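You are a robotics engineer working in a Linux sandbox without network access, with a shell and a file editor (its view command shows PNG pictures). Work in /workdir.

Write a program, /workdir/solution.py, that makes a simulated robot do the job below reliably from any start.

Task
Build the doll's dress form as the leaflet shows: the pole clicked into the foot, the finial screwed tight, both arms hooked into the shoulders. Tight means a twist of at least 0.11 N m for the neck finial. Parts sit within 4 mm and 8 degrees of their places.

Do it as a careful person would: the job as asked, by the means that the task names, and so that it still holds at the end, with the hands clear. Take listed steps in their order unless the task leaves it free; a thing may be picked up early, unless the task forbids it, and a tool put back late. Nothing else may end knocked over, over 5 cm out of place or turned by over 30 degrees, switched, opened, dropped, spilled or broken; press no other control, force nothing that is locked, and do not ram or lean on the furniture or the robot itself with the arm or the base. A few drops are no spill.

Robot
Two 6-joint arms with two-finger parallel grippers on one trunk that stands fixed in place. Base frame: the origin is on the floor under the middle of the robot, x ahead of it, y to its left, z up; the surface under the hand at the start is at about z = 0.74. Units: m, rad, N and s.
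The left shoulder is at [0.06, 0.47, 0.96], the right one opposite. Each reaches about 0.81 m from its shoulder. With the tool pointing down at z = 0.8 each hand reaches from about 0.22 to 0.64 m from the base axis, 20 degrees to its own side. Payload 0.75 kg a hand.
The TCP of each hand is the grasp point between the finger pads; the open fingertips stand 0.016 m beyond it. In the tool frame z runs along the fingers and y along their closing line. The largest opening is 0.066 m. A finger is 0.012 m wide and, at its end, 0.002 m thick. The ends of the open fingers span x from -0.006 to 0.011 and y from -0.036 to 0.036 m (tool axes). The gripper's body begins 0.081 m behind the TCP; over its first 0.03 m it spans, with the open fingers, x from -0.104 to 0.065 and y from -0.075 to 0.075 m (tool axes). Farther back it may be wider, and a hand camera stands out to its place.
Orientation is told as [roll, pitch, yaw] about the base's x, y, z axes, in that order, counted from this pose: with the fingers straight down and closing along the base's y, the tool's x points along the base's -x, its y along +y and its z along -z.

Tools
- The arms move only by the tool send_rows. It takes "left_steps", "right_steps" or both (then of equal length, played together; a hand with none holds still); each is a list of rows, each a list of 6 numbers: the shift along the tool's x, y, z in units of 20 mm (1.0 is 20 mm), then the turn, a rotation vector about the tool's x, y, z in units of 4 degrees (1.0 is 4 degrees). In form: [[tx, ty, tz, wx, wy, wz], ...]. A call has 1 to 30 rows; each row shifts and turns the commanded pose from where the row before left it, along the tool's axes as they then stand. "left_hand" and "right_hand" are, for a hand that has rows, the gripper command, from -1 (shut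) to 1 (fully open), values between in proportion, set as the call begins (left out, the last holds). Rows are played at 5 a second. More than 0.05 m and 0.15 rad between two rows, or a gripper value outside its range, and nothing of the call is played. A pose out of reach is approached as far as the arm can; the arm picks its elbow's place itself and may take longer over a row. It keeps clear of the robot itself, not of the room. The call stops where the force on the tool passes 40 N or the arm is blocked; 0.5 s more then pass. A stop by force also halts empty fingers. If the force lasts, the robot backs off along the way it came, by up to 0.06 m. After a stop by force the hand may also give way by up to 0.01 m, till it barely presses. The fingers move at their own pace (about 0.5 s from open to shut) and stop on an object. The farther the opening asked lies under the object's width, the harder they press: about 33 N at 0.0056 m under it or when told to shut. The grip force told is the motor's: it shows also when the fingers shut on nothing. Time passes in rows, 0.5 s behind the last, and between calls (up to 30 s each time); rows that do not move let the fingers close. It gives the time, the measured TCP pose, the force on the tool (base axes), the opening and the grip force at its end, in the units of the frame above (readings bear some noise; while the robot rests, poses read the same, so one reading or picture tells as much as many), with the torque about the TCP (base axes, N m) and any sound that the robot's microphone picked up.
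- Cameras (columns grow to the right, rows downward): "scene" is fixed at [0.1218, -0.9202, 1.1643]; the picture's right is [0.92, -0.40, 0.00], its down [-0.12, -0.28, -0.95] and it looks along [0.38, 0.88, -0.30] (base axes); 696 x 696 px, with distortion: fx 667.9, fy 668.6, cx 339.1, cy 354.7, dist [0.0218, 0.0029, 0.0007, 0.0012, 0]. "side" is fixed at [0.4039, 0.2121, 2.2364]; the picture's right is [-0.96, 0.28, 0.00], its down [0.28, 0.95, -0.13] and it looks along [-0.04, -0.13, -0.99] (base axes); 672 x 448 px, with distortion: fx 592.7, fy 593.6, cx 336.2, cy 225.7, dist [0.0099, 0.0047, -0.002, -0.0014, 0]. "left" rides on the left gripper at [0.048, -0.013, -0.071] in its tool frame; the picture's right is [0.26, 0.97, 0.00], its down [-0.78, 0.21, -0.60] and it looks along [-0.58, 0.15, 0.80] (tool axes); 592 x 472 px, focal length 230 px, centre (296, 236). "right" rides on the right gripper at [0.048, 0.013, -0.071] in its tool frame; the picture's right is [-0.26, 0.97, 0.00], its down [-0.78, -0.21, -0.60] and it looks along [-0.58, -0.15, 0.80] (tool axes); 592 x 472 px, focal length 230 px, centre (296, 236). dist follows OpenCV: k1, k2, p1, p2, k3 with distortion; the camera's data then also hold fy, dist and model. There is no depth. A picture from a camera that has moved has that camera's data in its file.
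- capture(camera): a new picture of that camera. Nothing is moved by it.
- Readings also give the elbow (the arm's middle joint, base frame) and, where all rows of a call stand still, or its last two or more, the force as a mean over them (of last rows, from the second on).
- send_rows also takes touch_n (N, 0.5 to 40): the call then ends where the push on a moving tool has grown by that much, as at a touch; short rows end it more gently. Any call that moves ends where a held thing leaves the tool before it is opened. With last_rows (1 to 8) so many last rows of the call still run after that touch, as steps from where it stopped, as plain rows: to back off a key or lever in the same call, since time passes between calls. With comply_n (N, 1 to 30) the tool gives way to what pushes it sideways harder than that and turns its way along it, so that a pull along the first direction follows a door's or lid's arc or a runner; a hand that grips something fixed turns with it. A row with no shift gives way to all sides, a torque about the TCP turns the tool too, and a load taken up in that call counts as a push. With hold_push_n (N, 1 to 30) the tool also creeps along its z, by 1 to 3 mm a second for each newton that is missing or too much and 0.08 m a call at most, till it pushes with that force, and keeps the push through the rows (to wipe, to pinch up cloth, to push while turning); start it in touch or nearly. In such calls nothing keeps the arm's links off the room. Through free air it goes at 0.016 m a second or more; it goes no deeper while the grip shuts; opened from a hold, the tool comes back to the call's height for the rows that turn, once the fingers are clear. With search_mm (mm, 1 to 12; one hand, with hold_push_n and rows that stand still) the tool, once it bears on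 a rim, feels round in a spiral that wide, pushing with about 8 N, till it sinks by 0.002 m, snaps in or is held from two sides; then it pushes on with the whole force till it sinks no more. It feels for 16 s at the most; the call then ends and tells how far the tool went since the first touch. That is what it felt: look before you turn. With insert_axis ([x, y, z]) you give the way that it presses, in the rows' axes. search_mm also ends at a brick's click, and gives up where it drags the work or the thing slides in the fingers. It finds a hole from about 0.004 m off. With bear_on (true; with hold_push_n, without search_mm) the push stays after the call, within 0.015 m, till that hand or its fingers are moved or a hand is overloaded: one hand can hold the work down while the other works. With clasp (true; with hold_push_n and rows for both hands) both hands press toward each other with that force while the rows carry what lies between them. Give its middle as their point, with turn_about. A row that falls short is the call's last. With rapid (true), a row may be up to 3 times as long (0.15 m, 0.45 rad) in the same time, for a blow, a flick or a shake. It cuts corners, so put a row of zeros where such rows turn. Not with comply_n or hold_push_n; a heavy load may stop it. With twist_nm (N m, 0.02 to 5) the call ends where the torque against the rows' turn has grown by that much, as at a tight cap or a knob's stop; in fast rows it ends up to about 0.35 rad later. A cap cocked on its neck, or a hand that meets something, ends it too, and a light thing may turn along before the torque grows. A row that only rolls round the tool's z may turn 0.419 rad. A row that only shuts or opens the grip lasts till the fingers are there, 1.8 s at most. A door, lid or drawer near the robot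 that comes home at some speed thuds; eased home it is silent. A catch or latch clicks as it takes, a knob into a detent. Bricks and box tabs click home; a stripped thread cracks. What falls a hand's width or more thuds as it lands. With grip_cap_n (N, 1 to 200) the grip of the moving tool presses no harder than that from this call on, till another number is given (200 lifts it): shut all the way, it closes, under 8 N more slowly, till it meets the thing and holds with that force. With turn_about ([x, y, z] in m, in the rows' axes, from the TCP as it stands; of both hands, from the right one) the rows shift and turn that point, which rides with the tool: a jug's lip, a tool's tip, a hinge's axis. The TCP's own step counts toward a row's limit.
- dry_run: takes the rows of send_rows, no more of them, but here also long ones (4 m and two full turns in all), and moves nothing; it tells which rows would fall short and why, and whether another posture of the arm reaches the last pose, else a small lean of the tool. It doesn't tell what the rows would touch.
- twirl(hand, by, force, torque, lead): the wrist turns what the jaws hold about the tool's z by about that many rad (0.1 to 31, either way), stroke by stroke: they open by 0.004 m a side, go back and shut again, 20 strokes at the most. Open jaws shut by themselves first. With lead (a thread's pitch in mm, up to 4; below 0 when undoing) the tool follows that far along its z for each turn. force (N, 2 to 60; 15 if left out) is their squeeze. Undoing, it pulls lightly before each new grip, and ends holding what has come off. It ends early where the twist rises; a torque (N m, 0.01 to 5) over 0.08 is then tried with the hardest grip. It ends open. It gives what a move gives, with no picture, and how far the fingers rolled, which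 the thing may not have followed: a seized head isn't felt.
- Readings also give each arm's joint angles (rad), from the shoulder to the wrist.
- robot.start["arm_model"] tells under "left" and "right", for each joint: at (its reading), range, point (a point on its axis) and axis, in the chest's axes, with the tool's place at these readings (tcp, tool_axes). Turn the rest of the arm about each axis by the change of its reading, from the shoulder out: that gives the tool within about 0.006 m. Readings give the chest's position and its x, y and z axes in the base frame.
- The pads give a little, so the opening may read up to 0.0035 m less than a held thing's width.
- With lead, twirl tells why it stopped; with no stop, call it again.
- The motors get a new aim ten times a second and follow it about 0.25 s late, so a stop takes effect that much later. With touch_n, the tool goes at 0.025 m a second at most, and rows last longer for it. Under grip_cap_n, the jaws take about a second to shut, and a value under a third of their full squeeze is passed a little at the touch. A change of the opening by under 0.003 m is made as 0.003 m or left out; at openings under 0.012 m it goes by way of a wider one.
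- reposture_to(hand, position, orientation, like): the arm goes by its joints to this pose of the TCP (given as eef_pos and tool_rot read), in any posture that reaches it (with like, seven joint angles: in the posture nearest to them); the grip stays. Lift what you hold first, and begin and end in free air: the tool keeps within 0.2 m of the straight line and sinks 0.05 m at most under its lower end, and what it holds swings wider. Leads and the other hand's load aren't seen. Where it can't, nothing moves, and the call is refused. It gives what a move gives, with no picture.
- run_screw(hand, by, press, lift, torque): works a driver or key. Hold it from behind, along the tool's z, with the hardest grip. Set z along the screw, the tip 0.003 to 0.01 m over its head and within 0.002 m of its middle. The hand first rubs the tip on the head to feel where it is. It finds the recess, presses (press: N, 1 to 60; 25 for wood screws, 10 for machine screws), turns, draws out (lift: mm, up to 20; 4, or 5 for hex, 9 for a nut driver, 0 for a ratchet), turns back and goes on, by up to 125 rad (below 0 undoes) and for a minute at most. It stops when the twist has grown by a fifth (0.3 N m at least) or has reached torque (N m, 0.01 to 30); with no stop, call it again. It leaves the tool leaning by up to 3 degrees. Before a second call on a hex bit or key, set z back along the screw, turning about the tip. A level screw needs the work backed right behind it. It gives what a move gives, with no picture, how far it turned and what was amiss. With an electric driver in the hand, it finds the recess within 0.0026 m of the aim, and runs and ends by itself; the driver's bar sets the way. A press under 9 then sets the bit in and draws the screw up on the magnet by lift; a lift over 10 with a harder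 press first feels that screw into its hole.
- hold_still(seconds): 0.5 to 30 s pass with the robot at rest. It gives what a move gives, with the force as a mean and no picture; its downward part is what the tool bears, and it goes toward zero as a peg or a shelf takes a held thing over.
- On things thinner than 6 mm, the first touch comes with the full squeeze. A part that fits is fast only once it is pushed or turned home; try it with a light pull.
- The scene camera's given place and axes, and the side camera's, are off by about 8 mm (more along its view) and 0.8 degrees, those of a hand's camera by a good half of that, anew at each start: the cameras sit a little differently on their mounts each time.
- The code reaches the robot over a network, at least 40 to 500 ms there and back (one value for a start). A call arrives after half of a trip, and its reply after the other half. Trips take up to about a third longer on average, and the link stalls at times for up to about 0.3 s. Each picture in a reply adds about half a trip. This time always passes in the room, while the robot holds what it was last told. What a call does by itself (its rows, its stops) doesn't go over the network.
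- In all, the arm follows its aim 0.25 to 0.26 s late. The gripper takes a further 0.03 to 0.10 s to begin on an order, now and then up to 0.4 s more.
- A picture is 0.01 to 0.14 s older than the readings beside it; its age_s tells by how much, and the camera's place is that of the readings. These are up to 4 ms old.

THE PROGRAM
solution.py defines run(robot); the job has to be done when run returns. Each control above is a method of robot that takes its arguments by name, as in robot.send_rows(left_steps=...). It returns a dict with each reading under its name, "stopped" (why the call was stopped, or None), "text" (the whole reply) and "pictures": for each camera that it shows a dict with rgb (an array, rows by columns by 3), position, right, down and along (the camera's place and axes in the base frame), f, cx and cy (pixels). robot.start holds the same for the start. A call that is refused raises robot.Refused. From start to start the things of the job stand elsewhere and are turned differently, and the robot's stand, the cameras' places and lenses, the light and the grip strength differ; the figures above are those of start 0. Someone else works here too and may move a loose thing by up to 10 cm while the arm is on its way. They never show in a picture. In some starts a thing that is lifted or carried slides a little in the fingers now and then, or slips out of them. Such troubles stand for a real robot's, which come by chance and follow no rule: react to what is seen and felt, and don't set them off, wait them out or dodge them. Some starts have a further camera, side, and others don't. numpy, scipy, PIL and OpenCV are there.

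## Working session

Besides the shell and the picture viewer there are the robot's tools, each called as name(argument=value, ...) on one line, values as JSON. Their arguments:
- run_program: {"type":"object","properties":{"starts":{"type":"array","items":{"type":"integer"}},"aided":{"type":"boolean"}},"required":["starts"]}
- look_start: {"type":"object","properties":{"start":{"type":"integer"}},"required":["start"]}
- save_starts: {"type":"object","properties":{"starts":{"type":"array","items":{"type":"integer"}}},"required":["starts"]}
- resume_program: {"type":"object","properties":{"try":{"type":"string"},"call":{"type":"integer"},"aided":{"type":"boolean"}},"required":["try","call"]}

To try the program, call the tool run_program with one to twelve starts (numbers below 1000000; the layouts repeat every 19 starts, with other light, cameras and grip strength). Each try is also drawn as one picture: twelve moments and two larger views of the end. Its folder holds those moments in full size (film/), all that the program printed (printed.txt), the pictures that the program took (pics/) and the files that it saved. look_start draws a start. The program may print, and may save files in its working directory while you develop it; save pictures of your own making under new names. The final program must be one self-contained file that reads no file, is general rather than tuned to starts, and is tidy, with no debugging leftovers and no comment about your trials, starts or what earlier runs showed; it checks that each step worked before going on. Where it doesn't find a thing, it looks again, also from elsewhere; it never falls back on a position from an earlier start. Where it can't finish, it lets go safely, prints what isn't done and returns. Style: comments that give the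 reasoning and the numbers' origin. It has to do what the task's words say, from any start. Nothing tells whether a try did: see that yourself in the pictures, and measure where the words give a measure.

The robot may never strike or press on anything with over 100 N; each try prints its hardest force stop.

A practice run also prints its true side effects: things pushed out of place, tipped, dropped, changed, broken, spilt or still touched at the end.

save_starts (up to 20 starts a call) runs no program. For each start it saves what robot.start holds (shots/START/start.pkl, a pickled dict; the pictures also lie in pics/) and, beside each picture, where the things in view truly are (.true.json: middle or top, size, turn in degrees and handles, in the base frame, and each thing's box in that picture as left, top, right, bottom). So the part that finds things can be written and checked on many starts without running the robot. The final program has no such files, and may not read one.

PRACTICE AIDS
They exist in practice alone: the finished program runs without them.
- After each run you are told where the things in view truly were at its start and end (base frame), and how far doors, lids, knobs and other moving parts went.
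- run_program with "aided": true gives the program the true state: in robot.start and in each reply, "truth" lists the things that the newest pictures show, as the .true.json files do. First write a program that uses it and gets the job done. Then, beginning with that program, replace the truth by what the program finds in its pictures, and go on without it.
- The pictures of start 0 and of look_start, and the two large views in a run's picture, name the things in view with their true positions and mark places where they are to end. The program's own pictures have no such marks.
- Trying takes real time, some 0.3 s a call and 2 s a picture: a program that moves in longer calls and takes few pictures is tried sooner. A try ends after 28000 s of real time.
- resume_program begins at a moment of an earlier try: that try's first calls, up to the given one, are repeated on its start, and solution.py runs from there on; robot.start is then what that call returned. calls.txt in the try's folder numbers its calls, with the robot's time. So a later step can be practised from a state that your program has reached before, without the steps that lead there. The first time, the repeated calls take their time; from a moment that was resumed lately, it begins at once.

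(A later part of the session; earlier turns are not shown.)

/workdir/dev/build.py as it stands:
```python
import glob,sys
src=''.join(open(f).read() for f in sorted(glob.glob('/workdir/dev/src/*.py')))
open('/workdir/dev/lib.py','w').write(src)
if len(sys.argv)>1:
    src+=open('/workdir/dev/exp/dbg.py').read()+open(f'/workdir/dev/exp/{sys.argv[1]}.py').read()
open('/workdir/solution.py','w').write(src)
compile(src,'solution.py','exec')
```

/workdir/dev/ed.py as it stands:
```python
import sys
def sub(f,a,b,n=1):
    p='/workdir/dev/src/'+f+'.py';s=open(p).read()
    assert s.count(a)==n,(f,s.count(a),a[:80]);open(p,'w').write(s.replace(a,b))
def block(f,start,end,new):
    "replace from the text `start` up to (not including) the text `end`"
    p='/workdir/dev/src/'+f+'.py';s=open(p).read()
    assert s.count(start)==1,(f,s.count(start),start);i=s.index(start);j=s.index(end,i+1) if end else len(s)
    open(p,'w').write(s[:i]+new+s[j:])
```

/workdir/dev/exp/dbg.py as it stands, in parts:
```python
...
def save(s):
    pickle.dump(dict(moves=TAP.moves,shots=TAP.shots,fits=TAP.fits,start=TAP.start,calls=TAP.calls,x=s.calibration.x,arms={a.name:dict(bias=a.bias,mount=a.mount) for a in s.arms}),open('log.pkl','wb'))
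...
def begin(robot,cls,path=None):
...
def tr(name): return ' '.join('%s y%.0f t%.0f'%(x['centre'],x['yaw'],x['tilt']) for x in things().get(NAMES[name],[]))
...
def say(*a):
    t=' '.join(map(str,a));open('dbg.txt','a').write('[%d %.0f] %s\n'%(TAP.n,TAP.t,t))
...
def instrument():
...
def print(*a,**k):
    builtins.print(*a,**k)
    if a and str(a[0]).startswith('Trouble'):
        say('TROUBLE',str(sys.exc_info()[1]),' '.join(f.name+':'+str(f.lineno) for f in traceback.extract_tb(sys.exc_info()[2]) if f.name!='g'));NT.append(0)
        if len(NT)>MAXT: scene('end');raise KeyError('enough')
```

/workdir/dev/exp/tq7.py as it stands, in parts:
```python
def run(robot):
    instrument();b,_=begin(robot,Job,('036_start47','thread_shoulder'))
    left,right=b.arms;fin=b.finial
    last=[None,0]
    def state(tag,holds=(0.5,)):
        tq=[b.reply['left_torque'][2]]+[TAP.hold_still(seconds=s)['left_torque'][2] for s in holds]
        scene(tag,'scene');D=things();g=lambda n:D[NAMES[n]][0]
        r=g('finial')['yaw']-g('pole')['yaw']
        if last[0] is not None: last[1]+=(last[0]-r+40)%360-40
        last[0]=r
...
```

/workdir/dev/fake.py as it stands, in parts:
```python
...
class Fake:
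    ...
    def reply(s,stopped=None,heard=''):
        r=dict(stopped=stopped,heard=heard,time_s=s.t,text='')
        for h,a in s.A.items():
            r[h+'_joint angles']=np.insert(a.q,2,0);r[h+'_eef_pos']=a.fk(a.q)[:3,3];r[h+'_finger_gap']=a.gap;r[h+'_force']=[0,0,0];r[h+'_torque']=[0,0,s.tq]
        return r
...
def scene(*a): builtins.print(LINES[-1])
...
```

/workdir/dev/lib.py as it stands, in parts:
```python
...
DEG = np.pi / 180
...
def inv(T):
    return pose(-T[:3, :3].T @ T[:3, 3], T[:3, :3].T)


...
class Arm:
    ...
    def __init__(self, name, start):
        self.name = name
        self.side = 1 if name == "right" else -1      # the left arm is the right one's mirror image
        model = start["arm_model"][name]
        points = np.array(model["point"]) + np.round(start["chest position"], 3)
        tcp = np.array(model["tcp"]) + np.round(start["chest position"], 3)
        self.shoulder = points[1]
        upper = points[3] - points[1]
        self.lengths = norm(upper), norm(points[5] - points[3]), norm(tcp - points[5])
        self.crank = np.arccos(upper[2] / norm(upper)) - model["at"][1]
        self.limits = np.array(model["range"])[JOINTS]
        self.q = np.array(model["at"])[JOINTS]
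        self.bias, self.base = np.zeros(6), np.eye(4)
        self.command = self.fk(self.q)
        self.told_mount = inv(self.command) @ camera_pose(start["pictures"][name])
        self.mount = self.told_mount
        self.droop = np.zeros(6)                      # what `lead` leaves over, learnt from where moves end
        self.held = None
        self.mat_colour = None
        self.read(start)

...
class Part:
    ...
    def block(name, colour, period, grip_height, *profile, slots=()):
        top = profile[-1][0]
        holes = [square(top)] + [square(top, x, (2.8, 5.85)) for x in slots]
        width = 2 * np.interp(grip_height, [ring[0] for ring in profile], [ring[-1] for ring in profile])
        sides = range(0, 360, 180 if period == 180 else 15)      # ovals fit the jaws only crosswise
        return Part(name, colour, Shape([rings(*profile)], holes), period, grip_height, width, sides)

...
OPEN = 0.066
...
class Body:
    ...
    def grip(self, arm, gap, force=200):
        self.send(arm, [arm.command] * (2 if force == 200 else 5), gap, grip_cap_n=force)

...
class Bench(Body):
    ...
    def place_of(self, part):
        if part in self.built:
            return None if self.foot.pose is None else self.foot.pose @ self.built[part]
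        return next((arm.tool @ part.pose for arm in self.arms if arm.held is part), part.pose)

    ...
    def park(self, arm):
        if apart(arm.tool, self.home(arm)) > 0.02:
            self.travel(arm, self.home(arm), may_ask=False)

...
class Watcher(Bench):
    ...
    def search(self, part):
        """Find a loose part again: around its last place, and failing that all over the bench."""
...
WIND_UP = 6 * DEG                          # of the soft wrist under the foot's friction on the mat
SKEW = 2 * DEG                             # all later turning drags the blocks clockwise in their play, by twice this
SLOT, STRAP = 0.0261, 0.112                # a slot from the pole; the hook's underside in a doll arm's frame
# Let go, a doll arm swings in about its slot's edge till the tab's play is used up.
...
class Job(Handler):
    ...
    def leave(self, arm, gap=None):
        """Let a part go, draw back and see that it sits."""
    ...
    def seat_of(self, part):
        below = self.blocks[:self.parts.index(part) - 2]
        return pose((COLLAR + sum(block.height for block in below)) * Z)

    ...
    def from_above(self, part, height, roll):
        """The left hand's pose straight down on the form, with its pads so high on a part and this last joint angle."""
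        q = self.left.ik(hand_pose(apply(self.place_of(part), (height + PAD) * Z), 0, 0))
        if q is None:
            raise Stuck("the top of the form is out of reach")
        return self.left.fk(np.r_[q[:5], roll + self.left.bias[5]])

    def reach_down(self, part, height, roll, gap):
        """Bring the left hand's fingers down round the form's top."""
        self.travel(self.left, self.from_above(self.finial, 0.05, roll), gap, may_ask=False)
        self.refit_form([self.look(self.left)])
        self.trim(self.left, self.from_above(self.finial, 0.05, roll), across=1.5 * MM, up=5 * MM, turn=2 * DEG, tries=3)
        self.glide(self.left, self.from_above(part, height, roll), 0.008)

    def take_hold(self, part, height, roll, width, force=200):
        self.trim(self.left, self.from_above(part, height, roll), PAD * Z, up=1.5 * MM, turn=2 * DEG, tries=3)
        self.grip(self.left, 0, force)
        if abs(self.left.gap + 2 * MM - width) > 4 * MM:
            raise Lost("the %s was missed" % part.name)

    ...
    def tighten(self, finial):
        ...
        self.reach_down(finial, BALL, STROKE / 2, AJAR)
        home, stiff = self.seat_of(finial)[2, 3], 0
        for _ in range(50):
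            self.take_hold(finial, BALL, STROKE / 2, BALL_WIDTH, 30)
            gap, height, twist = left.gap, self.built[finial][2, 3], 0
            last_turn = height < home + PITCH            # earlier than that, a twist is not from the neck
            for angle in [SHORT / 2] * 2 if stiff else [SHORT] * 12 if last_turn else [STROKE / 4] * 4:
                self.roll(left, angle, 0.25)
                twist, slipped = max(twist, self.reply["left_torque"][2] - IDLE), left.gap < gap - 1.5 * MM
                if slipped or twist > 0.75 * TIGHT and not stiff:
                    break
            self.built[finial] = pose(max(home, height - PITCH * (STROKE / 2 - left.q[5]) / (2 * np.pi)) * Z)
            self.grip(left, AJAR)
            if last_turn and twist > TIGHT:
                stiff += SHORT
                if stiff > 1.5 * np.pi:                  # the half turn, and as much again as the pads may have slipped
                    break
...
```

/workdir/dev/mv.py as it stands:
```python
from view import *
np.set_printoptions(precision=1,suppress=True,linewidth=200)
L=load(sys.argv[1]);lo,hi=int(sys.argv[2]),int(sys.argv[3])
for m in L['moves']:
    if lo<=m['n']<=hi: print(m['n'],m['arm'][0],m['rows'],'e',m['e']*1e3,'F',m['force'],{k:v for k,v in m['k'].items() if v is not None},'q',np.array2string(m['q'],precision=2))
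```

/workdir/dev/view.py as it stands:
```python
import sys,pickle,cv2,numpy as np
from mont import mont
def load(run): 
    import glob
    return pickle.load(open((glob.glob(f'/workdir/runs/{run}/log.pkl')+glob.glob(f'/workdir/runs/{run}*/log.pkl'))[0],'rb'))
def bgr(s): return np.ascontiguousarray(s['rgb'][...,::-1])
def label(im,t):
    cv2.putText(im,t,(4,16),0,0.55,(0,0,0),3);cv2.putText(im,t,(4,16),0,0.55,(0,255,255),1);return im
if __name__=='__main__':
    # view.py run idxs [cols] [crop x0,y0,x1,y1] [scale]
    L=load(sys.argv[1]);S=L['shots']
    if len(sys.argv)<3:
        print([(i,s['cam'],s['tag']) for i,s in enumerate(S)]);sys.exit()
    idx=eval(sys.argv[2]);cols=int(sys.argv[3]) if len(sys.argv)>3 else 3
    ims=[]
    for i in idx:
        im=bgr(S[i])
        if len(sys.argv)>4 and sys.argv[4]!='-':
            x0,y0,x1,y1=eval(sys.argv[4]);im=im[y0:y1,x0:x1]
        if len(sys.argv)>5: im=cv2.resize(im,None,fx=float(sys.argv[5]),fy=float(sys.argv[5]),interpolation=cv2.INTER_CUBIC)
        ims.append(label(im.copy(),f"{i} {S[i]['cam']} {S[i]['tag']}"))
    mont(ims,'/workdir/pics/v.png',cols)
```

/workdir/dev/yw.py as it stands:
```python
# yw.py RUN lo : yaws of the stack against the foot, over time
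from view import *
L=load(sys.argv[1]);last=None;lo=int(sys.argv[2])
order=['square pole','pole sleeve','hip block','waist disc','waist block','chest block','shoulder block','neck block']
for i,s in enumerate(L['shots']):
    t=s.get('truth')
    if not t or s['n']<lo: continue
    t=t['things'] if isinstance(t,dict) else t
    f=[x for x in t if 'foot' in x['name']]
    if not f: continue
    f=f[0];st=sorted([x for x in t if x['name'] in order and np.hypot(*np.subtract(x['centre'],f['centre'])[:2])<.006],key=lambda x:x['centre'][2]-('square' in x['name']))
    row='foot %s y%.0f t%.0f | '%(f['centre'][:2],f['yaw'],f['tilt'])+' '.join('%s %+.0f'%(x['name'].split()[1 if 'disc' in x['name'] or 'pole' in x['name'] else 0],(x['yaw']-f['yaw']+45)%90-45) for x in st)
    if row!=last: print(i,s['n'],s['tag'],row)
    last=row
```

```bash
cd /workdir/dev && cut -c1-200 ../runs/041_start45/dbg.txt; python3 mv.py 041_start45 174 182
```

```text
[173 0] == thread upper disc
[173 0] pull upper disc [265.5 370.1 744.3] r[   0.    -0.  -177.8] [0.268, 0.369, 0.749] y3 t0 [0.347, 0.046, 0.872] y90 t0
[187 418] search upper disc [268.8 346.7 744.2] r[0. 0. 3.] [0.271, 0.346, 0.749] y3 t0 [0.347, 0.046, 0.872] y90 t0
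[187 418] plan left w 0.17 tilt 10 az -177 -90 drop 12
[195 439] picked gap 44.5 from 66
[201 452] compare [ -1.2  -0.6 108.6] r[2.  1.3 0.2] sup [80. 80. 80. 76. 81. 78.] F [ 6.6 -9.7  6.1]
[202 455] trim True [  0.3  -0.5 107.1] r[-0.1  0.1 -0. ]
[205 462] leave [-0.5 -0.2 14.7] r[-0.2  0.2 -0. ] F [ 0.9 -1.2  1.7]
[209 466] seated upper disc True 0.96 [  0.2  -1.3  -1.3  17.   11.8 -76. ]
[209 466] CK thread_upper
[209 466] done [0.347, 0.046, 0.909] y88 t0 [0.347, 0.046, 0.872] y90 t0 | foot [0.347, 0.046, 0.754] y-89 t0 [343.   47.4 739.7] r[ 0. -0. 90.]
174 l 10 e [ 0.1  0.7 -0.4  1.2 -1.5  2.4] F [-2.2  0.7  0.5] {'gap': 0.066} q [ 0.15  0.21  2.29  0.4   1.08 -2.59]
176 l 4 e [-0.  -0.3  0.3  0.7 -3.   1.7] F [-4.6  2.2  3.1] {'gap': 0} q [ 0.15  0.36  2.3   0.44  0.94 -2.65]
177 l 1 e [ 0.1 -0.2 -0.1  2.8  2.4  1.2] F [-7.7  0.2  2.2] {} q [ 0.15  0.37  2.29  0.44  0.93 -2.66]
178 l 3 e [ 0.1  0.5  2.5  0.7  0.7 -1.6] F [-0.9 -0.7 11. ] {'free': False} q [ 0.15  0.41  2.29  0.45  0.9  -2.68]
179 l 7 e [ 1.4  0.4  0.5 -0.5 -1.7  2.7] F [2.7 1.2 5. ] {'free': False} q [ 0.23  0.41  2.27  0.49  0.9  -2.63]
180 l 4 e [ 0.8  0.2 -1.5  2.9  5.9 -1.3] F [ 3.  -1.8 -6.3] {} q [ 0.23  0.23  2.26  0.44  1.08 -2.53]
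181 r 11 e [-1.4 -0.5 -0.7 -1.4  0.5 -3.3] F [-1.5  0.5 -4. ] {} q [ 0.59 -0.26  2.14 -0.05  0.98  0.24]
182 l 12 e [ 0.9  1.1  0.4  2.9 -4.  -3.4] F [ 4.9 -0.5 -2.3] {'gap': 0.066} q [ 0.04 -0.49  2.59  0.32  0.93 -1.13]
```

```bash
cd /workdir/dev && cat > exp/p2.py <<'EOF'
def run(robot):
    instrument();b,_=begin(robot,Job,('036_start47','thread_shoulder'))
    left,right=b.arms;block=b.shoulder
    def state(tag):
        scene(tag,'scene');say(tag,b.reply['left_torque'][2],'shoulder',tr('shoulder'),'chest',tr('chest'),'pole',tr('pole'),'foot',tr('foot'))
    try:
        b.built[b.finial]=b.seat_of(b.finial)
        height=block.grip_point[2];end=left.limits[5,1]-0.1
        b.park(right)
        across = (inv(b.from_above(block, height, 0)) @ b.place_of(block))[:2, 1]
        roll = end - (end - np.arctan2(across[0], across[1])) % np.pi
        b.reach_down(block, height, roll, OPEN);b.take_hold(block, height, roll, block.width);state('held')
        for k in range(4): b.roll(left,0.1,0.05);state('cw')
        for k in range(6): b.roll(left,-0.12,0.05);state('ccw')
        b.grip(left,OPEN)
    except BaseException as e: say(traceback.format_exc(-3));print(repr(e))
    save(b)
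EOF
python3 build.py p2
```

```text
(no output)
```

resume_program(try="036_start47", call=240, aided=true)

```text
start 47: the program ran to its end; ended at 497 s after 31 calls; force stops 0; side effects: none; picture: runs/042_start47/film.png
truly, at the start (base frame, m): dress form foot middle [0.48, 0.01, 0.754], turned -90.0 degrees; pole sleeve middle [0.642, -0.368, 0.765], turned 12.0 degrees; hip block middle [0.35, 0.195, 0.768], turned -90.0 degrees; waist disc middle [0.383, 0.344, 0.749], turned -115.0 degrees; waist block middle [0.45, 0.195, 0.759], turned -90.0 degrees; waist disc middle [0.47, 0.305, 0.749], turned 65.0 degrees; chest block middle [0.55, 0.195, 0.763], turned -90.0 degrees; shoulder block middle [0.55, 0.33, 0.755], turned -90.0 degrees; neck block middle [0.55, -0.26, 0.757], turned -90.0 degrees; padded arm middle [0.415, -0.223, 0.753], turned -90.0 degrees; padded arm middle [0.415, -0.308, 0.753], turned -90.0 degrees; square pole middle [0.452, -0.14, 0.762], turned -90.0 degrees; neck finial middle [0.55, -0.2, 0.761], turned -90.0 degrees; form block tray middle [0.45, 0.26, 0.746], turned -90.0 degrees; form fittings tray middle [0.45, -0.24, 0.748], turned -90.0 degrees
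truly, at the end (base frame, m): dress form foot middle [0.343, 0.05, 0.754], turned -92.0 degrees; pole sleeve middle [0.343, 0.05, 0.797], turned 86.0 degrees; hip block middle [0.343, 0.05, 0.845], turned -93.0 degrees; waist disc middle [0.343, 0.05, 0.872], turned -93.0 degrees; waist block middle [0.343, 0.05, 0.891], turned -89.0 degrees; waist disc middle [0.343, 0.05, 0.909], turned 87.0 degrees; chest block middle [0.343, 0.05, 0.932], turned -93.0 degrees; shoulder block middle [0.343, 0.05, 0.96], turned -94.0 degrees; neck block middle [0.55, -0.26, 0.757], turned -90.0 degrees; padded arm middle [0.415, -0.223, 0.753], turned -90.0 degrees; padded arm middle [0.415, -0.308, 0.753], turned -90.0 degrees; square pole middle [0.343, 0.05, 0.878], turned -91.0 degrees; neck finial middle [0.55, -0.2, 0.761], turned -90.0 degrees; form fittings tray middle [0.45, -0.24, 0.748], turned -90.0 degrees; form block tray middle [0.45, 0.26, 0.746], turned -90.0 degrees; bobbin case middle [0.4, -0.62, 0.747], turned -90.0 degrees
```

```bash
cd /workdir/dev && grep -E "held|cw|Err" ../runs/042_start47/dbg.txt | cut -c1-220
```

```text
[250 480] held 0.03 shoulder [0.344, 0.05, 0.96] y-90 t0 chest [0.344, 0.05, 0.932] y-89 t0 pole [0.345, 0.05, 0.878] y-87 t0 foot [0.345, 0.05, 0.754] y-88 t0
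[252 481] cw 0.05 shoulder [0.344, 0.05, 0.96] y-95 t0 chest [0.344, 0.05, 0.932] y-90 t0 pole [0.345, 0.05, 0.878] y-87 t0 foot [0.345, 0.05, 0.754] y-88 t0
[254 483] cw 0.28 shoulder [0.345, 0.05, 0.96] y-98 t0 chest [0.344, 0.05, 0.932] y-90 t0 pole [0.345, 0.05, 0.878] y-87 t0 foot [0.345, 0.05, 0.754] y-88 t0
[256 484] cw 0.25 shoulder [0.344, 0.05, 0.961] y-100 t0 chest [0.344, 0.05, 0.932] y-90 t0 pole [0.344, 0.05, 0.878] y-88 t0 foot [0.344, 0.05, 0.754] y-89 t0
[258 486] cw 0.25 shoulder [0.343, 0.05, 0.962] y-105 t0 chest [0.343, 0.051, 0.932] y-94 t0 pole [0.343, 0.05, 0.878] y-92 t0 foot [0.343, 0.05, 0.754] y-93 t0
[260 487] ccw 0.01 shoulder [0.343, 0.05, 0.963] y-99 t0 chest [0.343, 0.051, 0.932] y-94 t0 pole [0.343, 0.05, 0.878] y-92 t0 foot [0.343, 0.05, 0.754] y-93 t0
[262 489] ccw -0.03 shoulder [0.343, 0.05, 0.964] y-92 t0 chest [0.343, 0.051, 0.932] y-94 t0 pole [0.343, 0.05, 0.878] y-92 t0 foot [0.343, 0.05, 0.754] y-93 t0
[264 490] ccw -0.06 shoulder [0.343, 0.05, 0.964] y-85 t0 chest [0.343, 0.051, 0.932] y-94 t0 pole [0.343, 0.05, 0.878] y-92 t0 foot [0.343, 0.05, 0.754] y-93 t0
[266 492] ccw -0.3 shoulder [0.343, 0.05, 0.964] y-82 t0 chest [0.343, 0.051, 0.932] y-94 t0 pole [0.343, 0.05, 0.878] y-92 t0 foot [0.343, 0.05, 0.754] y-93 t0
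[268 494] ccw -0.26 shoulder [0.343, 0.05, 0.965] y-81 t0 chest [0.343, 0.05, 0.932] y-94 t0 pole [0.343, 0.05, 0.878] y-92 t0 foot [0.343, 0.05, 0.754] y-93 t0
[270 495] ccw -0.39 shoulder [0.343, 0.05, 0.965] y-79 t0 chest [0.343, 0.05, 0.932] y-93 t0 pole [0.343, 0.05, 0.878] y-91 t0 foot [0.343, 0.05, 0.754] y-92 t0
```

```bash
cd /workdir/dev && cat > an14.py <<'EOF'
import re,glob,numpy as np
rows=[]
for f in sorted(glob.glob('/workdir/runs/03[2-6]_*/dbg.txt')):
    plan=None;name=None
    for l in open(f):
        m=re.search(r'== (\w+) (.*)',l)
        if m: step,name=m.groups()
        m=re.search(r'plan (\w+) w \S+ tilt (\d+) az (\S+) (\S+) drop (\S+)',l)
        if m: plan=m.groups()
        m=re.search(r'leave \[(.*?)\] r\[(.*?)\]',l)
        if m: leave=[float(x) for x in m.group(2).split()]
        m=re.search(r'seated (.*?) (True|False) \S+ \[(.*)\]',l)
        if m: seen=float(m.group(3).split()[-1])*.0573
        if '] done ' in l and step=='thread':
            a,b=l.split('| foot');fy=float(re.search(r'y(-?\d+)',b).group(1))
            c=re.findall(r'\[([\d., -]+)\] y(-?\d+)',a);c=max(c,key=lambda c:float(c[0].split(',')[2]))
            rows.append((name,plan[0],int(plan[1]),int(plan[4]),leave[2],seen,(float(c[1])-fy+45)%90-45,f[14:25]))
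for key in sorted({(r[0],r[1],r[3]>0) for r in rows}):
    R=[r for r in rows if (r[0],r[1],r[3]>0)==key];y=np.array([r[6] for r in R]);s=np.array([r[5] for r in R])
    print(key,len(R),'true %.1f sd %.1f'%(y.mean(),y.std()),'seen-true %.1f sd %.1f'%((s-y).mean(),(s-y).std()),sorted(y.astype(int).tolist()))
EOF
python3 an14.py
```

```text
('chest', 'left', False) 29 true -0.8 sd 1.1 seen-true 0.4 sd 1.1 [-3, -2, -2, -2, -2, -2, -2, -1, -1, -1, -1, -1, -1, -1, -1, -1, -1, -1, -1, -1, 0, 0, 0, 0, 0, 1, 1, 1, 2]
('hip', 'left', False) 31 true -0.8 sd 1.0 seen-true 0.8 sd 1.1 [-3, -2, -2, -2, -2, -2, -2, -1, -1, -1, -1, -1, -1, -1, -1, -1, -1, -1, -1, -1, -1, 0, 0, 0, 0, 0, 0, 0, 1, 1, 2]
('lower disc', 'left', True) 31 true -0.4 sd 1.4 seen-true 0.8 sd 1.0 [-2, -2, -2, -2, -2, -2, -2, -2, -2, -1, -1, -1, -1, -1, 0, 0, 0, 0, 0, 0, 0, 0, 0, 1, 1, 1, 1, 1, 1, 3, 3]
('neck', 'right', False) 29 true -0.2 sd 1.4 seen-true 0.3 sd 1.3 [-3, -3, -2, -2, -2, -1, -1, -1, -1, -1, -1, -1, 0, 0, 0, 0, 0, 0, 0, 0, 1, 1, 1, 1, 1, 1, 1, 2, 3]
('shoulder', 'left', False) 29 true -0.5 sd 1.6 seen-true 0.9 sd 1.4 [-3, -3, -2, -2, -2, -2, -2, -2, -2, -1, -1, -1, -1, -1, -1, -1, 0, 0, 0, 0, 0, 0, 0, 1, 1, 2, 2, 2, 4]
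('sleeve', 'right', False) 30 true -0.7 sd 1.5 seen-true 0.7 sd 1.5 [-4, -4, -3, -2, -2, -2, -2, -2, -1, -1, -1, -1, -1, -1, 0, 0, 0, 0, 0, 0, 0, 0, 0, 0, 0, 1, 1, 1, 1, 3]
('sleeve', 'right', True) 1 true -1.0 sd 0.0 seen-true 1.0 sd 0.0 [-1]
('upper disc', 'left', False) 16 true -0.8 sd 1.2 seen-true 0.8 sd 1.2 [-3, -2, -2, -2, -1, -1, -1, -1, -1, -1, 0, 0, 0, 0, 1, 2]
('upper disc', 'left', True) 13 true 0.4 sd 1.6 seen-true 0.6 sd 0.8 [-2, -1, -1, -1, -1, 0, 0, 0, 1, 2, 2, 2, 4]
('waist', 'left', False) 25 true -1.1 sd 1.3 seen-true 1.7 sd 1.2 [-3, -3, -2, -2, -2, -2, -2, -2, -2, -2, -2, -2, -2, -2, -1, -1, 0, 0, 0, 0, 0, 0, 1, 1, 2]
('waist', 'left', True) 6 true 0.5 sd 1.0 seen-true 0.7 sd 1.2 [-1, 0, 0, 1, 1, 2]
```

```bash
cd /workdir/dev && PYTHONPATH=. python3 - <<'EOF'
from ed import *
sub('k_job','''SKEW = 2 * DEG                             # all later turning drags the blocks clockwise in their play, by twice this
''','''SKEW = 2.5 * DEG                           # blocks have 10 degrees of play, and later turning drags them 3 clockwise
''')
EOF
grep -H "TROUBLE" ../runs/0[23]*/dbg.txt | sed 's/.*runs\///; s/\/dbg.txt:/ /' | cut -c1-130 | tail -60; cat exp/full.py
```

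```text
036_start45 [207 465] TROUBLE the fingers do not get round the upper disc build:1784 thread:1581 fetch:1469 pick:1359
036_start45 [224 509] TROUBLE the upper disc has moved build:1784 thread:1581 fetch:1466 prepare:1326 pull_clear:1311 refit:1182
036_start45 [313 695] TROUBLE the fingers do not get round the neck build:1784 thread:1581 fetch:1469 pick:1359
036_start48 [173 418] TROUBLE the lower disc has moved build:1784 thread:1581 fetch:1466 prepare:1340 pick:1350 refit:1182
def run(robot): dev(robot)
```

```bash
cd /workdir/dev && grep -H "Trouble" ../runs/0[23]*/printed.txt | sed 's/.*runs\///; s/\/printed.txt:/ /' | cut -c1-130 | tail -70; ls -d ../runs/0[23]* | wc -l; python3 build.py full
```

```text
028_start0 Trouble: the hip has moved.
028_start1 Trouble: the left hand was stopped on its way.
028_start1 Trouble: the form has moved.
028_start1 Trouble: the form has moved.
028_start1 Trouble: the form has moved.
028_start13 Trouble: the hip slipped out of the fingers.
028_start13 Trouble: the shoulder does not go in.
028_start13 Trouble: no free way for the left hand.
028_start13 Trouble: the shoulder has moved.
028_start2 Trouble: the hip has moved.
028_start2 Trouble: the hip does not go in.
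028_start2 Trouble: the finial does not get tight.
028_start2 Trouble: the finial was missed.
029_start1 Trouble: the chest slipped out of the fingers.
029_start1 Trouble: the form does not turn.
029_start1 Trouble: the first arm is not in its place.
029_start1 Trouble: the form does not turn.
029_start15 Trouble: the lower disc was missed.
029_start15 Trouble: the first arm is not in its place.
029_start15 Trouble: the form has moved.
029_start15 Trouble: the form does not turn.
029_start4 Trouble: the first arm is not in its place.
029_start4 Trouble: the form has moved.
029_start4 Trouble: the second arm is not in its place.
029_start8 Trouble: the form has moved.
029_start8 Trouble: the sleeve does not go in.
029_start8 Trouble: the first arm is not in its place.
029_start8 Trouble: the second arm is not in its place.
032_start11 Trouble: the pole is nowhere to be seen.
032_start11 Trouble: the pole is nowhere to be seen.
032_start11 Trouble: the pole is nowhere to be seen.
032_start11 Trouble: the pole is nowhere to be seen.
032_start13 Trouble: the fingers do not get round the first arm.
032_start13 Trouble: the fingers do not get round the first arm.
032_start13 Trouble: the fingers do not get round the first arm.
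032_start13 Trouble: the fingers do not get round the first arm.
032_start14 Trouble: the hip slipped out of the fingers.
032_start14 Trouble: the hip slipped out of the fingers.
032_start14 Trouble: the form does not turn.
032_start14 Trouble: no hand can bring the first arm to its place.
032_start6 Trouble: the fingers do not get round the first arm.
032_start6 Trouble: the fingers do not get round the first arm.
032_start6 Trouble: the fingers do not get round the first arm.
032_start6 Trouble: the fingers do not get round the first arm.
033_start16 Trouble: the form has moved.
033_start9 Trouble: the hip has moved.
034_start21 Trouble: the hip has moved.
034_start24 Trouble: the fingers do not get round the upper disc.
034_start24 Trouble: the fingers do not get round the upper disc.
034_start24 Trouble: the fingers do not get round the upper disc.
034_start24 Trouble: the fingers do not get round the upper disc.
034_start26 Trouble: the left hand was stopped on its way.
034_start26 Trouble: the fingers do not get round the upper disc.
034_start26 Trouble: the fingers do not get round the upper disc.
034_start26 Trouble: the fingers do not get round the upper disc.
034_start29 Trouble: the neck has moved.
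035_start23 Trouble: the lower disc was missed.
035_start25 Trouble: the hip has moved.
035_start26 Trouble: the finial was missed.
035_start26 Trouble: the form has moved.
035_start26 Trouble: the finial was missed.
035_start30 Trouble: the sleeve has moved.
035_start30 Trouble: the sleeve has moved.
035_start30 Trouble: the first arm does not go in.
035_start30 Trouble: the second arm has moved.
035_start34 Trouble: the shoulder has moved.
036_start45 Trouble: the fingers do not get round the upper disc.
036_start45 Trouble: the upper disc has moved.
036_start45 Trouble: the fingers do not get round the neck.
036_start48 Trouble: the lower disc has moved.
66
```

run_program(starts=[50,51,52,53,54,55], aided=true)

```text
start 50: the program ran to its end; ended at 1061 s after 558 calls; force stops 0; side effects: none; picture: runs/043_start50/film.png
truly, at the start (base frame, m): dress form foot middle [0.43, 0.01, 0.754], turned -90.0 degrees; pole sleeve middle [0.512, -0.423, 0.765], turned -93.0 degrees; hip block middle [0.3, 0.195, 0.768], turned -90.0 degrees; waist disc middle [0.321, 0.315, 0.749], turned 42.0 degrees; waist block middle [0.4, 0.195, 0.759], turned -90.0 degrees; waist disc middle [0.4, 0.33, 0.749], turned -90.0 degrees; chest block middle [0.5, 0.195, 0.763], turned -90.0 degrees; shoulder block middle [0.5, 0.33, 0.755], turned -90.0 degrees; neck block middle [0.584, -0.285, 0.752], turned 117.0 degrees; padded arm middle [0.365, -0.222, 0.753], turned -90.0 degrees; padded arm middle [0.365, -0.307, 0.753], turned -90.0 degrees; square pole middle [0.402, -0.14, 0.762], turned -90.0 degrees; neck finial middle [0.5, -0.2, 0.761], turned -90.0 degrees; form block tray middle [0.4, 0.26, 0.746], turned -90.0 degrees; form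 fittings tray middle [0.4, -0.24, 0.748], turned -90.0 degrees
truly, at the end (base frame, m): dress form foot middle [0.345, 0.062, 0.754], turned 5.0 degrees; pole sleeve middle [0.345, 0.062, 0.797], turned 1.0 degrees; hip block middle [0.345, 0.062, 0.844], turned 1.0 degrees; waist disc middle [0.345, 0.062, 0.872], turned 179.0 degrees; waist block middle [0.345, 0.062, 0.89], turned -1.0 degrees; waist disc middle [0.345, 0.062, 0.909], turned 1.0 degrees; chest block middle [0.345, 0.062, 0.931], turned 0.0 degrees; shoulder block middle [0.345, 0.062, 0.959], turned 0.0 degrees; neck block middle [0.345, 0.062, 0.981], turned -91.0 degrees; padded arm middle [0.39, 0.062, 0.914], turned 0.0 degrees; padded arm middle [0.3, 0.062, 0.914], turned 180.0 degrees; square pole middle [0.345, 0.062, 0.878], turned 5.0 degrees; neck finial middle [0.345, 0.062, 1.009], turned -86.0 degrees; form block tray middle [0.401, 0.265, 0.746], turned -90.0 degrees; form fittings tray middle [0.4, -0.24, 0.748], turned -90.0 degrees; bobbin case middle [0.35, -0.62, 0.747], turned -90.0 degrees
left: 0 []

start 51: the program ran to its end; ended at 1226 s after 595 calls; force stops 0; side effects: none; picture: runs/043_start51/film.png
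truly, at the start (base frame, m): dress form foot middle [0.53, 0.06, 0.754], turned -90.0 degrees; pole sleeve middle [0.639, -0.388, 0.765], turned 135.0 degrees; hip block middle [0.4, 0.245, 0.768], turned -90.0 degrees; waist disc middle [0.444, 0.385, 0.749], turned -98.0 degrees; waist block middle [0.5, 0.245, 0.759], turned -90.0 degrees; waist disc middle [0.521, 0.408, 0.749], turned 89.0 degrees; chest block middle [0.6, 0.245, 0.763], turned -90.0 degrees; shoulder block middle [0.601, 0.396, 0.755], turned -93.0 degrees; neck block middle [0.618, -0.223, 0.757], turned 88.0 degrees; padded arm middle [0.465, -0.173, 0.753], turned -90.0 degrees; padded arm middle [0.465, -0.258, 0.753], turned -90.0 degrees; square pole middle [0.502, -0.09, 0.762], turned -90.0 degrees; neck finial middle [0.6, -0.15, 0.761], turned -90.0 degrees; form fittings tray middle [0.5, -0.19, 0.748], turned -90.0 degrees; form block tray middle [0.5, 0.31, 0.746], turned -90.0 degrees
truly, at the end (base frame, m): dress form foot middle [0.354, 0.079, 0.754], turned 5.0 degrees; pole sleeve middle [0.354, 0.079, 0.797], turned -87.0 degrees; hip block middle [0.354, 0.079, 0.844], turned 2.0 degrees; waist disc middle [0.354, 0.079, 0.872], turned 0.0 degrees; waist block middle [0.354, 0.079, 0.89], turned 1.0 degrees; waist disc middle [0.354, 0.079, 0.909], turned -179.0 degrees; chest block middle [0.354, 0.079, 0.931], turned 1.0 degrees; shoulder block middle [0.354, 0.079, 0.959], turned -1.0 degrees; neck block middle [0.354, 0.079, 0.981], turned 179.0 degrees; padded arm middle [0.399, 0.078, 0.914], turned -1.0 degrees; padded arm middle [0.309, 0.079, 0.914], turned 179.0 degrees; square pole middle [0.354, 0.079, 0.878], turned 95.0 degrees; neck finial middle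 [0.354, 0.079, 1.009], turned -91.0 degrees; form block tray middle [0.5, 0.31, 0.746], turned -90.0 degrees; form fittings tray middle [0.5, -0.19, 0.748], turned -90.0 degrees; bobbin case middle [0.45, -0.57, 0.747], turned -90.0 degrees
left: 0 []

start 52: the program ran to its end; ended at 1234 s after 613 calls; force stops 0; side effects: none; picture: runs/043_start52/film.png
truly, at the start (base frame, m): dress form foot middle [0.43, 0.01, 0.754], turned -90.0 degrees; pole sleeve middle [0.546, -0.41, 0.765], turned -170.0 degrees; hip block middle [0.298, 0.2, 0.768], turned -88.0 degrees; waist disc middle [0.31, 0.348, 0.749], turned 58.0 degrees; waist block middle [0.398, 0.203, 0.759], turned -88.0 degrees; waist disc middle [0.406, 0.322, 0.749], turned 45.0 degrees; chest block middle [0.498, 0.206, 0.763], turned -88.0 degrees; shoulder block middle [0.494, 0.341, 0.755], turned -88.0 degrees; neck block middle [0.597, -0.336, 0.752], turned 90.0 degrees; padded arm middle [0.365, -0.223, 0.753], turned -90.0 degrees; padded arm middle [0.365, -0.308, 0.753], turned -90.0 degrees; square pole middle [0.402, -0.14, 0.762], turned -90.0 degrees; neck finial middle [0.5, -0.2, 0.761], turned -90.0 degrees; form block tray middle [0.396, 0.268, 0.746], turned -88.0 degrees; form fittings tray middle [0.4, -0.24, 0.748], turned -90.0 degrees
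truly, at the end (base frame, m): dress form foot middle [0.352, 0.057, 0.754], turned 0.0 degrees; pole sleeve middle [0.352, 0.057, 0.797], turned 0.0 degrees; hip block middle [0.351, 0.057, 0.845], turned 0.0 degrees; waist disc middle [0.351, 0.058, 0.872], turned 180.0 degrees; waist block middle [0.351, 0.058, 0.89], turned 0.0 degrees; waist disc middle [0.352, 0.057, 0.909], turned 179.0 degrees; chest block middle [0.352, 0.057, 0.931], turned -1.0 degrees; shoulder block middle [0.352, 0.057, 0.959], turned -2.0 degrees; neck block middle [0.352, 0.057, 0.981], turned -92.0 degrees; padded arm middle [0.397, 0.056, 0.914], turned -2.0 degrees; padded arm middle [0.307, 0.058, 0.914], turned 178.0 degrees; square pole middle [0.352, 0.057, 0.878], turned 2.0 degrees; neck finial middle [0.352, 0.057, 1.009], turned -95.0 degrees; form block tray middle [0.396, 0.268, 0.746], turned -88.0 degrees; form fittings tray middle [0.4, -0.24, 0.748], turned -90.0 degrees; bobbin case middle [0.35, -0.62, 0.747], turned -90.0 degrees
Trouble: the shoulder has moved.
left: 0 []

start 53: the program ran to its end; ended at 1114 s after 564 calls; force stops 0; side effects: none; picture: runs/043_start53/film.png
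truly, at the start (base frame, m): dress form foot middle [0.53, 0.01, 0.754], turned -90.0 degrees; pole sleeve middle [0.635, -0.325, 0.77], turned -120.0 degrees; hip block middle [0.4, 0.195, 0.768], turned -90.0 degrees; waist disc middle [0.478, 0.338, 0.749], turned -34.0 degrees; waist block middle [0.5, 0.195, 0.759], turned -90.0 degrees; waist disc middle [0.54, 0.431, 0.744], turned -159.0 degrees; chest block middle [0.6, 0.195, 0.763], turned -90.0 degrees; shoulder block middle [0.6, 0.33, 0.755], turned -90.0 degrees; neck block middle [0.6, -0.26, 0.757], turned -90.0 degrees; padded arm middle [0.465, -0.223, 0.753], turned -90.0 degrees; padded arm middle [0.465, -0.308, 0.753], turned -90.0 degrees; square pole middle [0.502, -0.14, 0.762], turned -90.0 degrees; neck finial middle [0.6, -0.2, 0.761], turned -90.0 degrees; form block tray middle [0.5, 0.26, 0.746], turned -90.0 degrees; form fittings tray middle [0.5, -0.24, 0.748], turned -90.0 degrees
truly, at the end (base frame, m): dress form foot middle [0.359, 0.049, 0.754], turned 8.0 degrees; pole sleeve middle [0.359, 0.05, 0.797], turned 10.0 degrees; hip block middle [0.359, 0.05, 0.845], turned 4.0 degrees; waist disc middle [0.359, 0.049, 0.872], turned 4.0 degrees; waist block middle [0.359, 0.049, 0.89], turned 5.0 degrees; waist disc middle [0.359, 0.049, 0.909], turned -175.0 degrees; chest block middle [0.359, 0.049, 0.931], turned 4.0 degrees; shoulder block middle [0.359, 0.049, 0.959], turned 4.0 degrees; neck block middle [0.359, 0.049, 0.981], turned 3.0 degrees; padded arm middle [0.314, 0.047, 0.914], turned -176.0 degrees; padded arm middle [0.403, 0.052, 0.914], turned 4.0 degrees; square pole middle [0.359, 0.049, 0.878], turned 9.0 degrees; neck finial middle [0.359, 0.049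, 1.009], turned -73.0 degrees; form block tray middle [0.5, 0.26, 0.746], turned -90.0 degrees; form fittings tray middle [0.5, -0.24, 0.748], turned -90.0 degrees; bobbin case middle [0.45, -0.62, 0.747], turned -90.0 degrees
left: 0 []

start 54: the program ran to its end; ended at 253 s after 126 calls; force stops 0; side effects: none; picture: runs/043_start54/film.png
truly, at the start (base frame, m): dress form foot middle [0.43, 0.01, 0.754], turned -90.0 degrees; pole sleeve middle [0.574, -0.283, 0.765], turned 157.0 degrees; hip block middle [0.3, 0.195, 0.768], turned -90.0 degrees; waist disc middle [0.371, 0.337, 0.749], turned -21.0 degrees; waist block middle [0.4, 0.195, 0.759], turned -90.0 degrees; waist disc middle [0.415, 0.432, 0.744], turned -36.0 degrees; chest block middle [0.5, 0.195, 0.763], turned -90.0 degrees; shoulder block middle [0.5, 0.33, 0.755], turned -90.0 degrees; neck block middle [0.5, -0.26, 0.757], turned -90.0 degrees; padded arm middle [0.365, -0.223, 0.753], turned -90.0 degrees; padded arm middle [0.365, -0.308, 0.753], turned -90.0 degrees; square pole middle [0.402, -0.14, 0.762], turned -90.0 degrees; neck finial middle [0.5, -0.2, 0.761], turned -90.0 degrees; form block tray middle [0.4, 0.26, 0.746], turned -90.0 degrees; form fittings tray middle [0.4, -0.24, 0.748], turned -90.0 degrees
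truly, at the end (base frame, m): dress form foot middle [0.43, 0.01, 0.754], turned -90.0 degrees; pole sleeve middle [0.574, -0.283, 0.765], turned 157.0 degrees; hip block middle [0.3, 0.195, 0.768], turned -90.0 degrees; waist disc middle [0.371, 0.337, 0.749], turned -21.0 degrees; waist block middle [0.4, 0.195, 0.759], turned -90.0 degrees; waist disc middle [0.415, 0.432, 0.744], turned -36.0 degrees; chest block middle [0.5, 0.195, 0.763], turned -90.0 degrees; shoulder block middle [0.5, 0.33, 0.755], turned -90.0 degrees; neck block middle [0.5, -0.26, 0.757], turned -90.0 degrees; padded arm middle [0.365, -0.222, 0.753], turned -90.0 degrees; padded arm middle [0.365, -0.307, 0.753], turned -90.0 degrees; square pole middle [0.402, -0.142, 0.762], turned -89.0 degrees; neck finial middle [0.5, -0.2, 0.761], turned -90.0 degrees; form fittings tray middle [0.4, -0.24, 0.748], turned -90.0 degrees; form block tray middle [0.4, 0.26, 0.746], turned -90.0 degrees; leaflet middle [0.725, -0.289, 0.873], turned -85.0 degrees
Trouble: no free way for the right hand.
Trouble: no free way for the right hand.
Trouble: no free way for the right hand.
Trouble: no free way for the right hand.
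Trouble: no free way for the right hand.
KeyError('enough')
left: 14 ['pole']

start 55: the program ran to its end; ended at 1015 s after 558 calls; force stops 0; side effects: none; picture: runs/043_start55/film.png
truly, at the start (base frame, m): dress form foot middle [0.43, 0.01, 0.754], turned -90.0 degrees; pole sleeve middle [0.535, -0.34, 0.77], turned -74.0 degrees; hip block middle [0.3, 0.195, 0.768], turned -90.0 degrees; waist disc middle [0.313, 0.328, 0.749], turned -36.0 degrees; waist block middle [0.4, 0.195, 0.759], turned -90.0 degrees; waist disc middle [0.4, 0.33, 0.749], turned -90.0 degrees; chest block middle [0.5, 0.195, 0.763], turned -90.0 degrees; shoulder block middle [0.5, 0.33, 0.755], turned -90.0 degrees; neck block middle [0.498, -0.468, 0.752], turned -77.0 degrees; padded arm middle [0.365, -0.223, 0.753], turned -90.0 degrees; padded arm middle [0.365, -0.308, 0.753], turned -90.0 degrees; square pole middle [0.402, -0.14, 0.762], turned -90.0 degrees; neck finial middle [0.5, -0.2, 0.761], turned -90.0 degrees; form block tray middle [0.4, 0.26, 0.746], turned -90.0 degrees; form fittings tray middle [0.4, -0.24, 0.748], turned -90.0 degrees; leaflet middle [0.7, -0.248, 0.873], turned -89.0 degrees
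truly, at the end (base frame, m): dress form foot middle [0.338, 0.051, 0.754], turned 5.0 degrees; pole sleeve middle [0.339, 0.051, 0.797], turned 94.0 degrees; hip block middle [0.338, 0.051, 0.844], turned 3.0 degrees; waist disc middle [0.338, 0.051, 0.909], turned 3.0 degrees; waist block middle [0.338, 0.051, 0.89], turned 5.0 degrees; waist disc middle [0.338, 0.051, 0.872], turned 2.0 degrees; chest block middle [0.338, 0.051, 0.931], turned 1.0 degrees; shoulder block middle [0.338, 0.051, 0.959], turned 1.0 degrees; neck block middle [0.339, 0.051, 0.981], turned 90.0 degrees; padded arm middle [0.294, 0.05, 0.914], turned -179.0 degrees; padded arm middle [0.383, 0.052, 0.914], turned 1.0 degrees; square pole middle [0.338, 0.051, 0.878], turned 5.0 degrees; neck finial middle [0.338, 0.051, 1.009], turned -108.0 degrees; form block tray middle [0.4, 0.26, 0.746], turned -90.0 degrees; form fittings tray middle [0.4, -0.24, 0.748], turned -90.0 degrees; bobbin case middle [0.35, -0.62, 0.747], turned -90.0 degrees
left: 0 []
```

```bash
cd /workdir/dev; for s in 50 51 53 55; do echo "== $s"; python3 yw.py 043_start$s 0 2>&1 | grep -E "finial|arm" | cut -c1-170; done; cut -c1-200 ../runs/043_start54/dbg.txt | head -40
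```

```text
== 50
60 294 finial foot [0.347, 0.047] y-88 t0 | pole -1 sleeve +0 hip +1 disc -1 waist -1 disc +1 chest +0 shoulder +0 neck -1
62 302 finial foot [0.347, 0.048] y-88 t0 | pole -1 sleeve +0 hip +1 disc -1 waist -1 disc +1 chest +0 shoulder +0 neck -1
63 432 finial foot [0.345, 0.056] y-115 t0 | pole -1 sleeve -2 hip -2 disc -4 waist -4 disc -2 chest -2 shoulder -3 neck -3
64 457 finial foot [0.345, 0.06] y-133 t0 | pole +0 sleeve -1 hip -1 disc -3 waist -3 disc -1 chest -2 shoulder -3 neck -3
67 471 first arm foot [0.344, 0.061] y-175 t0 | pole +0 sleeve -3 hip -3 disc -5 waist -5 disc -3 chest -4 shoulder -4 neck -5
80 515 second arm foot [0.345, 0.062] y5 t0 | pole +0 sleeve -4 hip -4 disc -6 waist -6 disc -4 chest -5 shoulder -6 neck -6
87 535 second arm foot [0.345, 0.062] y5 t0 | pole +0 sleeve -4 hip -4 disc -6 waist -6 disc -4 chest -5 shoulder -5 neck -6
== 51
66 490 finial foot [0.356, 0.078] y-89 t0 | pole +0 sleeve -2 hip +0 disc -2 waist -1 disc +0 chest -1 shoulder -2 neck -3
69 504 first arm foot [0.357, 0.077] y-176 t0 | pole +0 sleeve -1 hip +0 disc -2 waist -1 disc +0 chest -1 shoulder -2 neck -3
82 553 second arm foot [0.354, 0.079] y5 t0 | pole +0 sleeve -2 hip -3 disc -5 waist -4 disc -4 chest -4 shoulder -6 neck -6
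== 53
68 463 finial foot [0.359, 0.049] y-89 t0 | pole +1 sleeve +1 hip +0 disc -1 waist +1 disc +1 chest +0 shoulder +0 neck -1
71 477 first arm foot [0.358, 0.05] y-175 t0 | pole +1 sleeve +0 hip -4 disc -4 waist -3 disc -3 chest -4 shoulder -4 neck -4
84 523 second arm foot [0.359, 0.049] y8 t0 | pole +1 sleeve +2 hip -4 disc -4 waist -3 disc -3 chest -4 shoulder -5 neck -5
92 546 second arm foot [0.359, 0.049] y8 t0 | pole +1 sleeve +2 hip -4 disc -4 waist -3 disc -3 chest -4 shoulder -4 neck -5
== 55
59 294 finial foot [0.342, 0.048] y-88 t0 | pole +0 sleeve +3 hip +2 disc +1 waist +4 disc +3 chest +2 shoulder +2 neck +1
60 444 finial foot [0.342, 0.049] y-94 t0 | pole -1 sleeve -1 hip -3 disc -4 waist -1 disc -3 chest -4 shoulder -4 neck -5
63 460 first arm foot [0.341, 0.05] y-176 t0 | pole +0 sleeve +0 hip -3 disc -4 waist -2 disc -3 chest -5 shoulder -5 neck -6
76 514 second arm foot [0.338, 0.051] y5 t0 | pole +0 sleeve -1 hip -2 disc -3 waist +0 disc -2 chest -4 shoulder -4 neck -5
[28 45] survey missing [] 28
[28 45] == stand_pole pole
[28 45] plan right w 0.29 tilt 70 az 174 0 drop 0
[28 45] TROUBLE no free way for the right hand build:1787 stand_pole:1520 fetch:1471 pick:1350 travel:1081 travel:1083
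[36 74] search foot [430.   12.7 739.5] r[0.  0.  0.2] [0.43, 0.01, 0.754] y-90 t0
[43 90] search pole [ 271.9 -136.7  760.7] r[-127.1    0.5 -127.3] [0.402, -0.14, 0.762] y-90 t90
[43 90] == stand_pole pole
[43 90] plan right w 0.26 tilt 65 az 179 0 drop 0
[55 113] picked gap 9.1 from 30
[55 113] TROUBLE no free way for the right hand build:1787 stand_pole:1520 fetch:1472 travel:1081 travel:1083
[56 115] put pole [ 272.5 -137.4  760.6] r[126.5   0.8 127. ]
[71 140] search foot [429.9  12.9 739.7] r[ 0.   0.  -0.2] [0.43, 0.01, 0.754] y-90 t0
[78 156] search pole [ 271.2 -139.2  760.1] r[-126.1    0.7 -126.9] [0.401, -0.141, 0.762] y-89 t90
[78 156] == stand_pole pole
[78 156] plan right w 0.27 tilt 65 az 178 -0 drop 0
[85 173] picked gap 9.1 from 30
[85 173] TROUBLE no free way for the right hand build:1787 stand_pole:1520 fetch:1472 travel:1081 travel:1083
[86 175] put pole [ 271.5 -140.3  760. ] r[-126.7   -0.9 -127.7]
[101 200] search foot [430.1  12.8 739.5] r[ 0.   0.  -0.5] [0.43, 0.01, 0.754] y-90 t0
[108 216] search pole [ 271.7 -140.4  760.6] r[-126.     1.3 -126.2] [0.402, -0.142, 0.762] y-89 t90
[108 216] == stand_pole pole
[108 216] plan right w 0.29 tilt 70 az 176 -1 drop 0
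[108 216] TROUBLE no free way for the right hand build:1787 stand_pole:1520 fetch:1471 pick:1350 travel:1081 travel:1083
[118 235] search foot [430.3  12.7 739.5] r[ 0.   0.  -0.3] [0.43, 0.01, 0.754] y-90 t0
[125 251] search pole [ 271.7 -140.3  760.8] r[-125.6    2.1 -125.9] [0.402, -0.142, 0.762] y-89 t90
[125 251] == stand_pole pole
[125 251] plan right w 0.29 tilt 70 az 174 -0 drop 0
[125 251] TROUBLE no free way for the right hand build:1787 stand_pole:1520 fetch:1471 pick:1350 travel:1081 travel:1083
[126 251] Traceback (most recent call last):
  File "solution.py", line 1350, in pick
    self.travel(arm, moved(part.pose @ grasp, HOVER), plan.gap)
    ~~~~~~~~~~~^^^^^^^^^^^^^^^^^^^^^^^^^^^^^^^^^^^^^^^^^^^^^^^^
  File "solution.py", line 1081, in travel
    return self.travel(arm, goal, gap, False)
           ~~~~~~~~~~~^^^^^^^^^^^^^^^^^^^^^^^
  File "solution.py", line 1083, in travel
    raise Stuck("no free way for the %s hand" % arm.name)
<run_path>.Stuck: no free way for the right hand

During handling of the above exception, another exception occurred:
```

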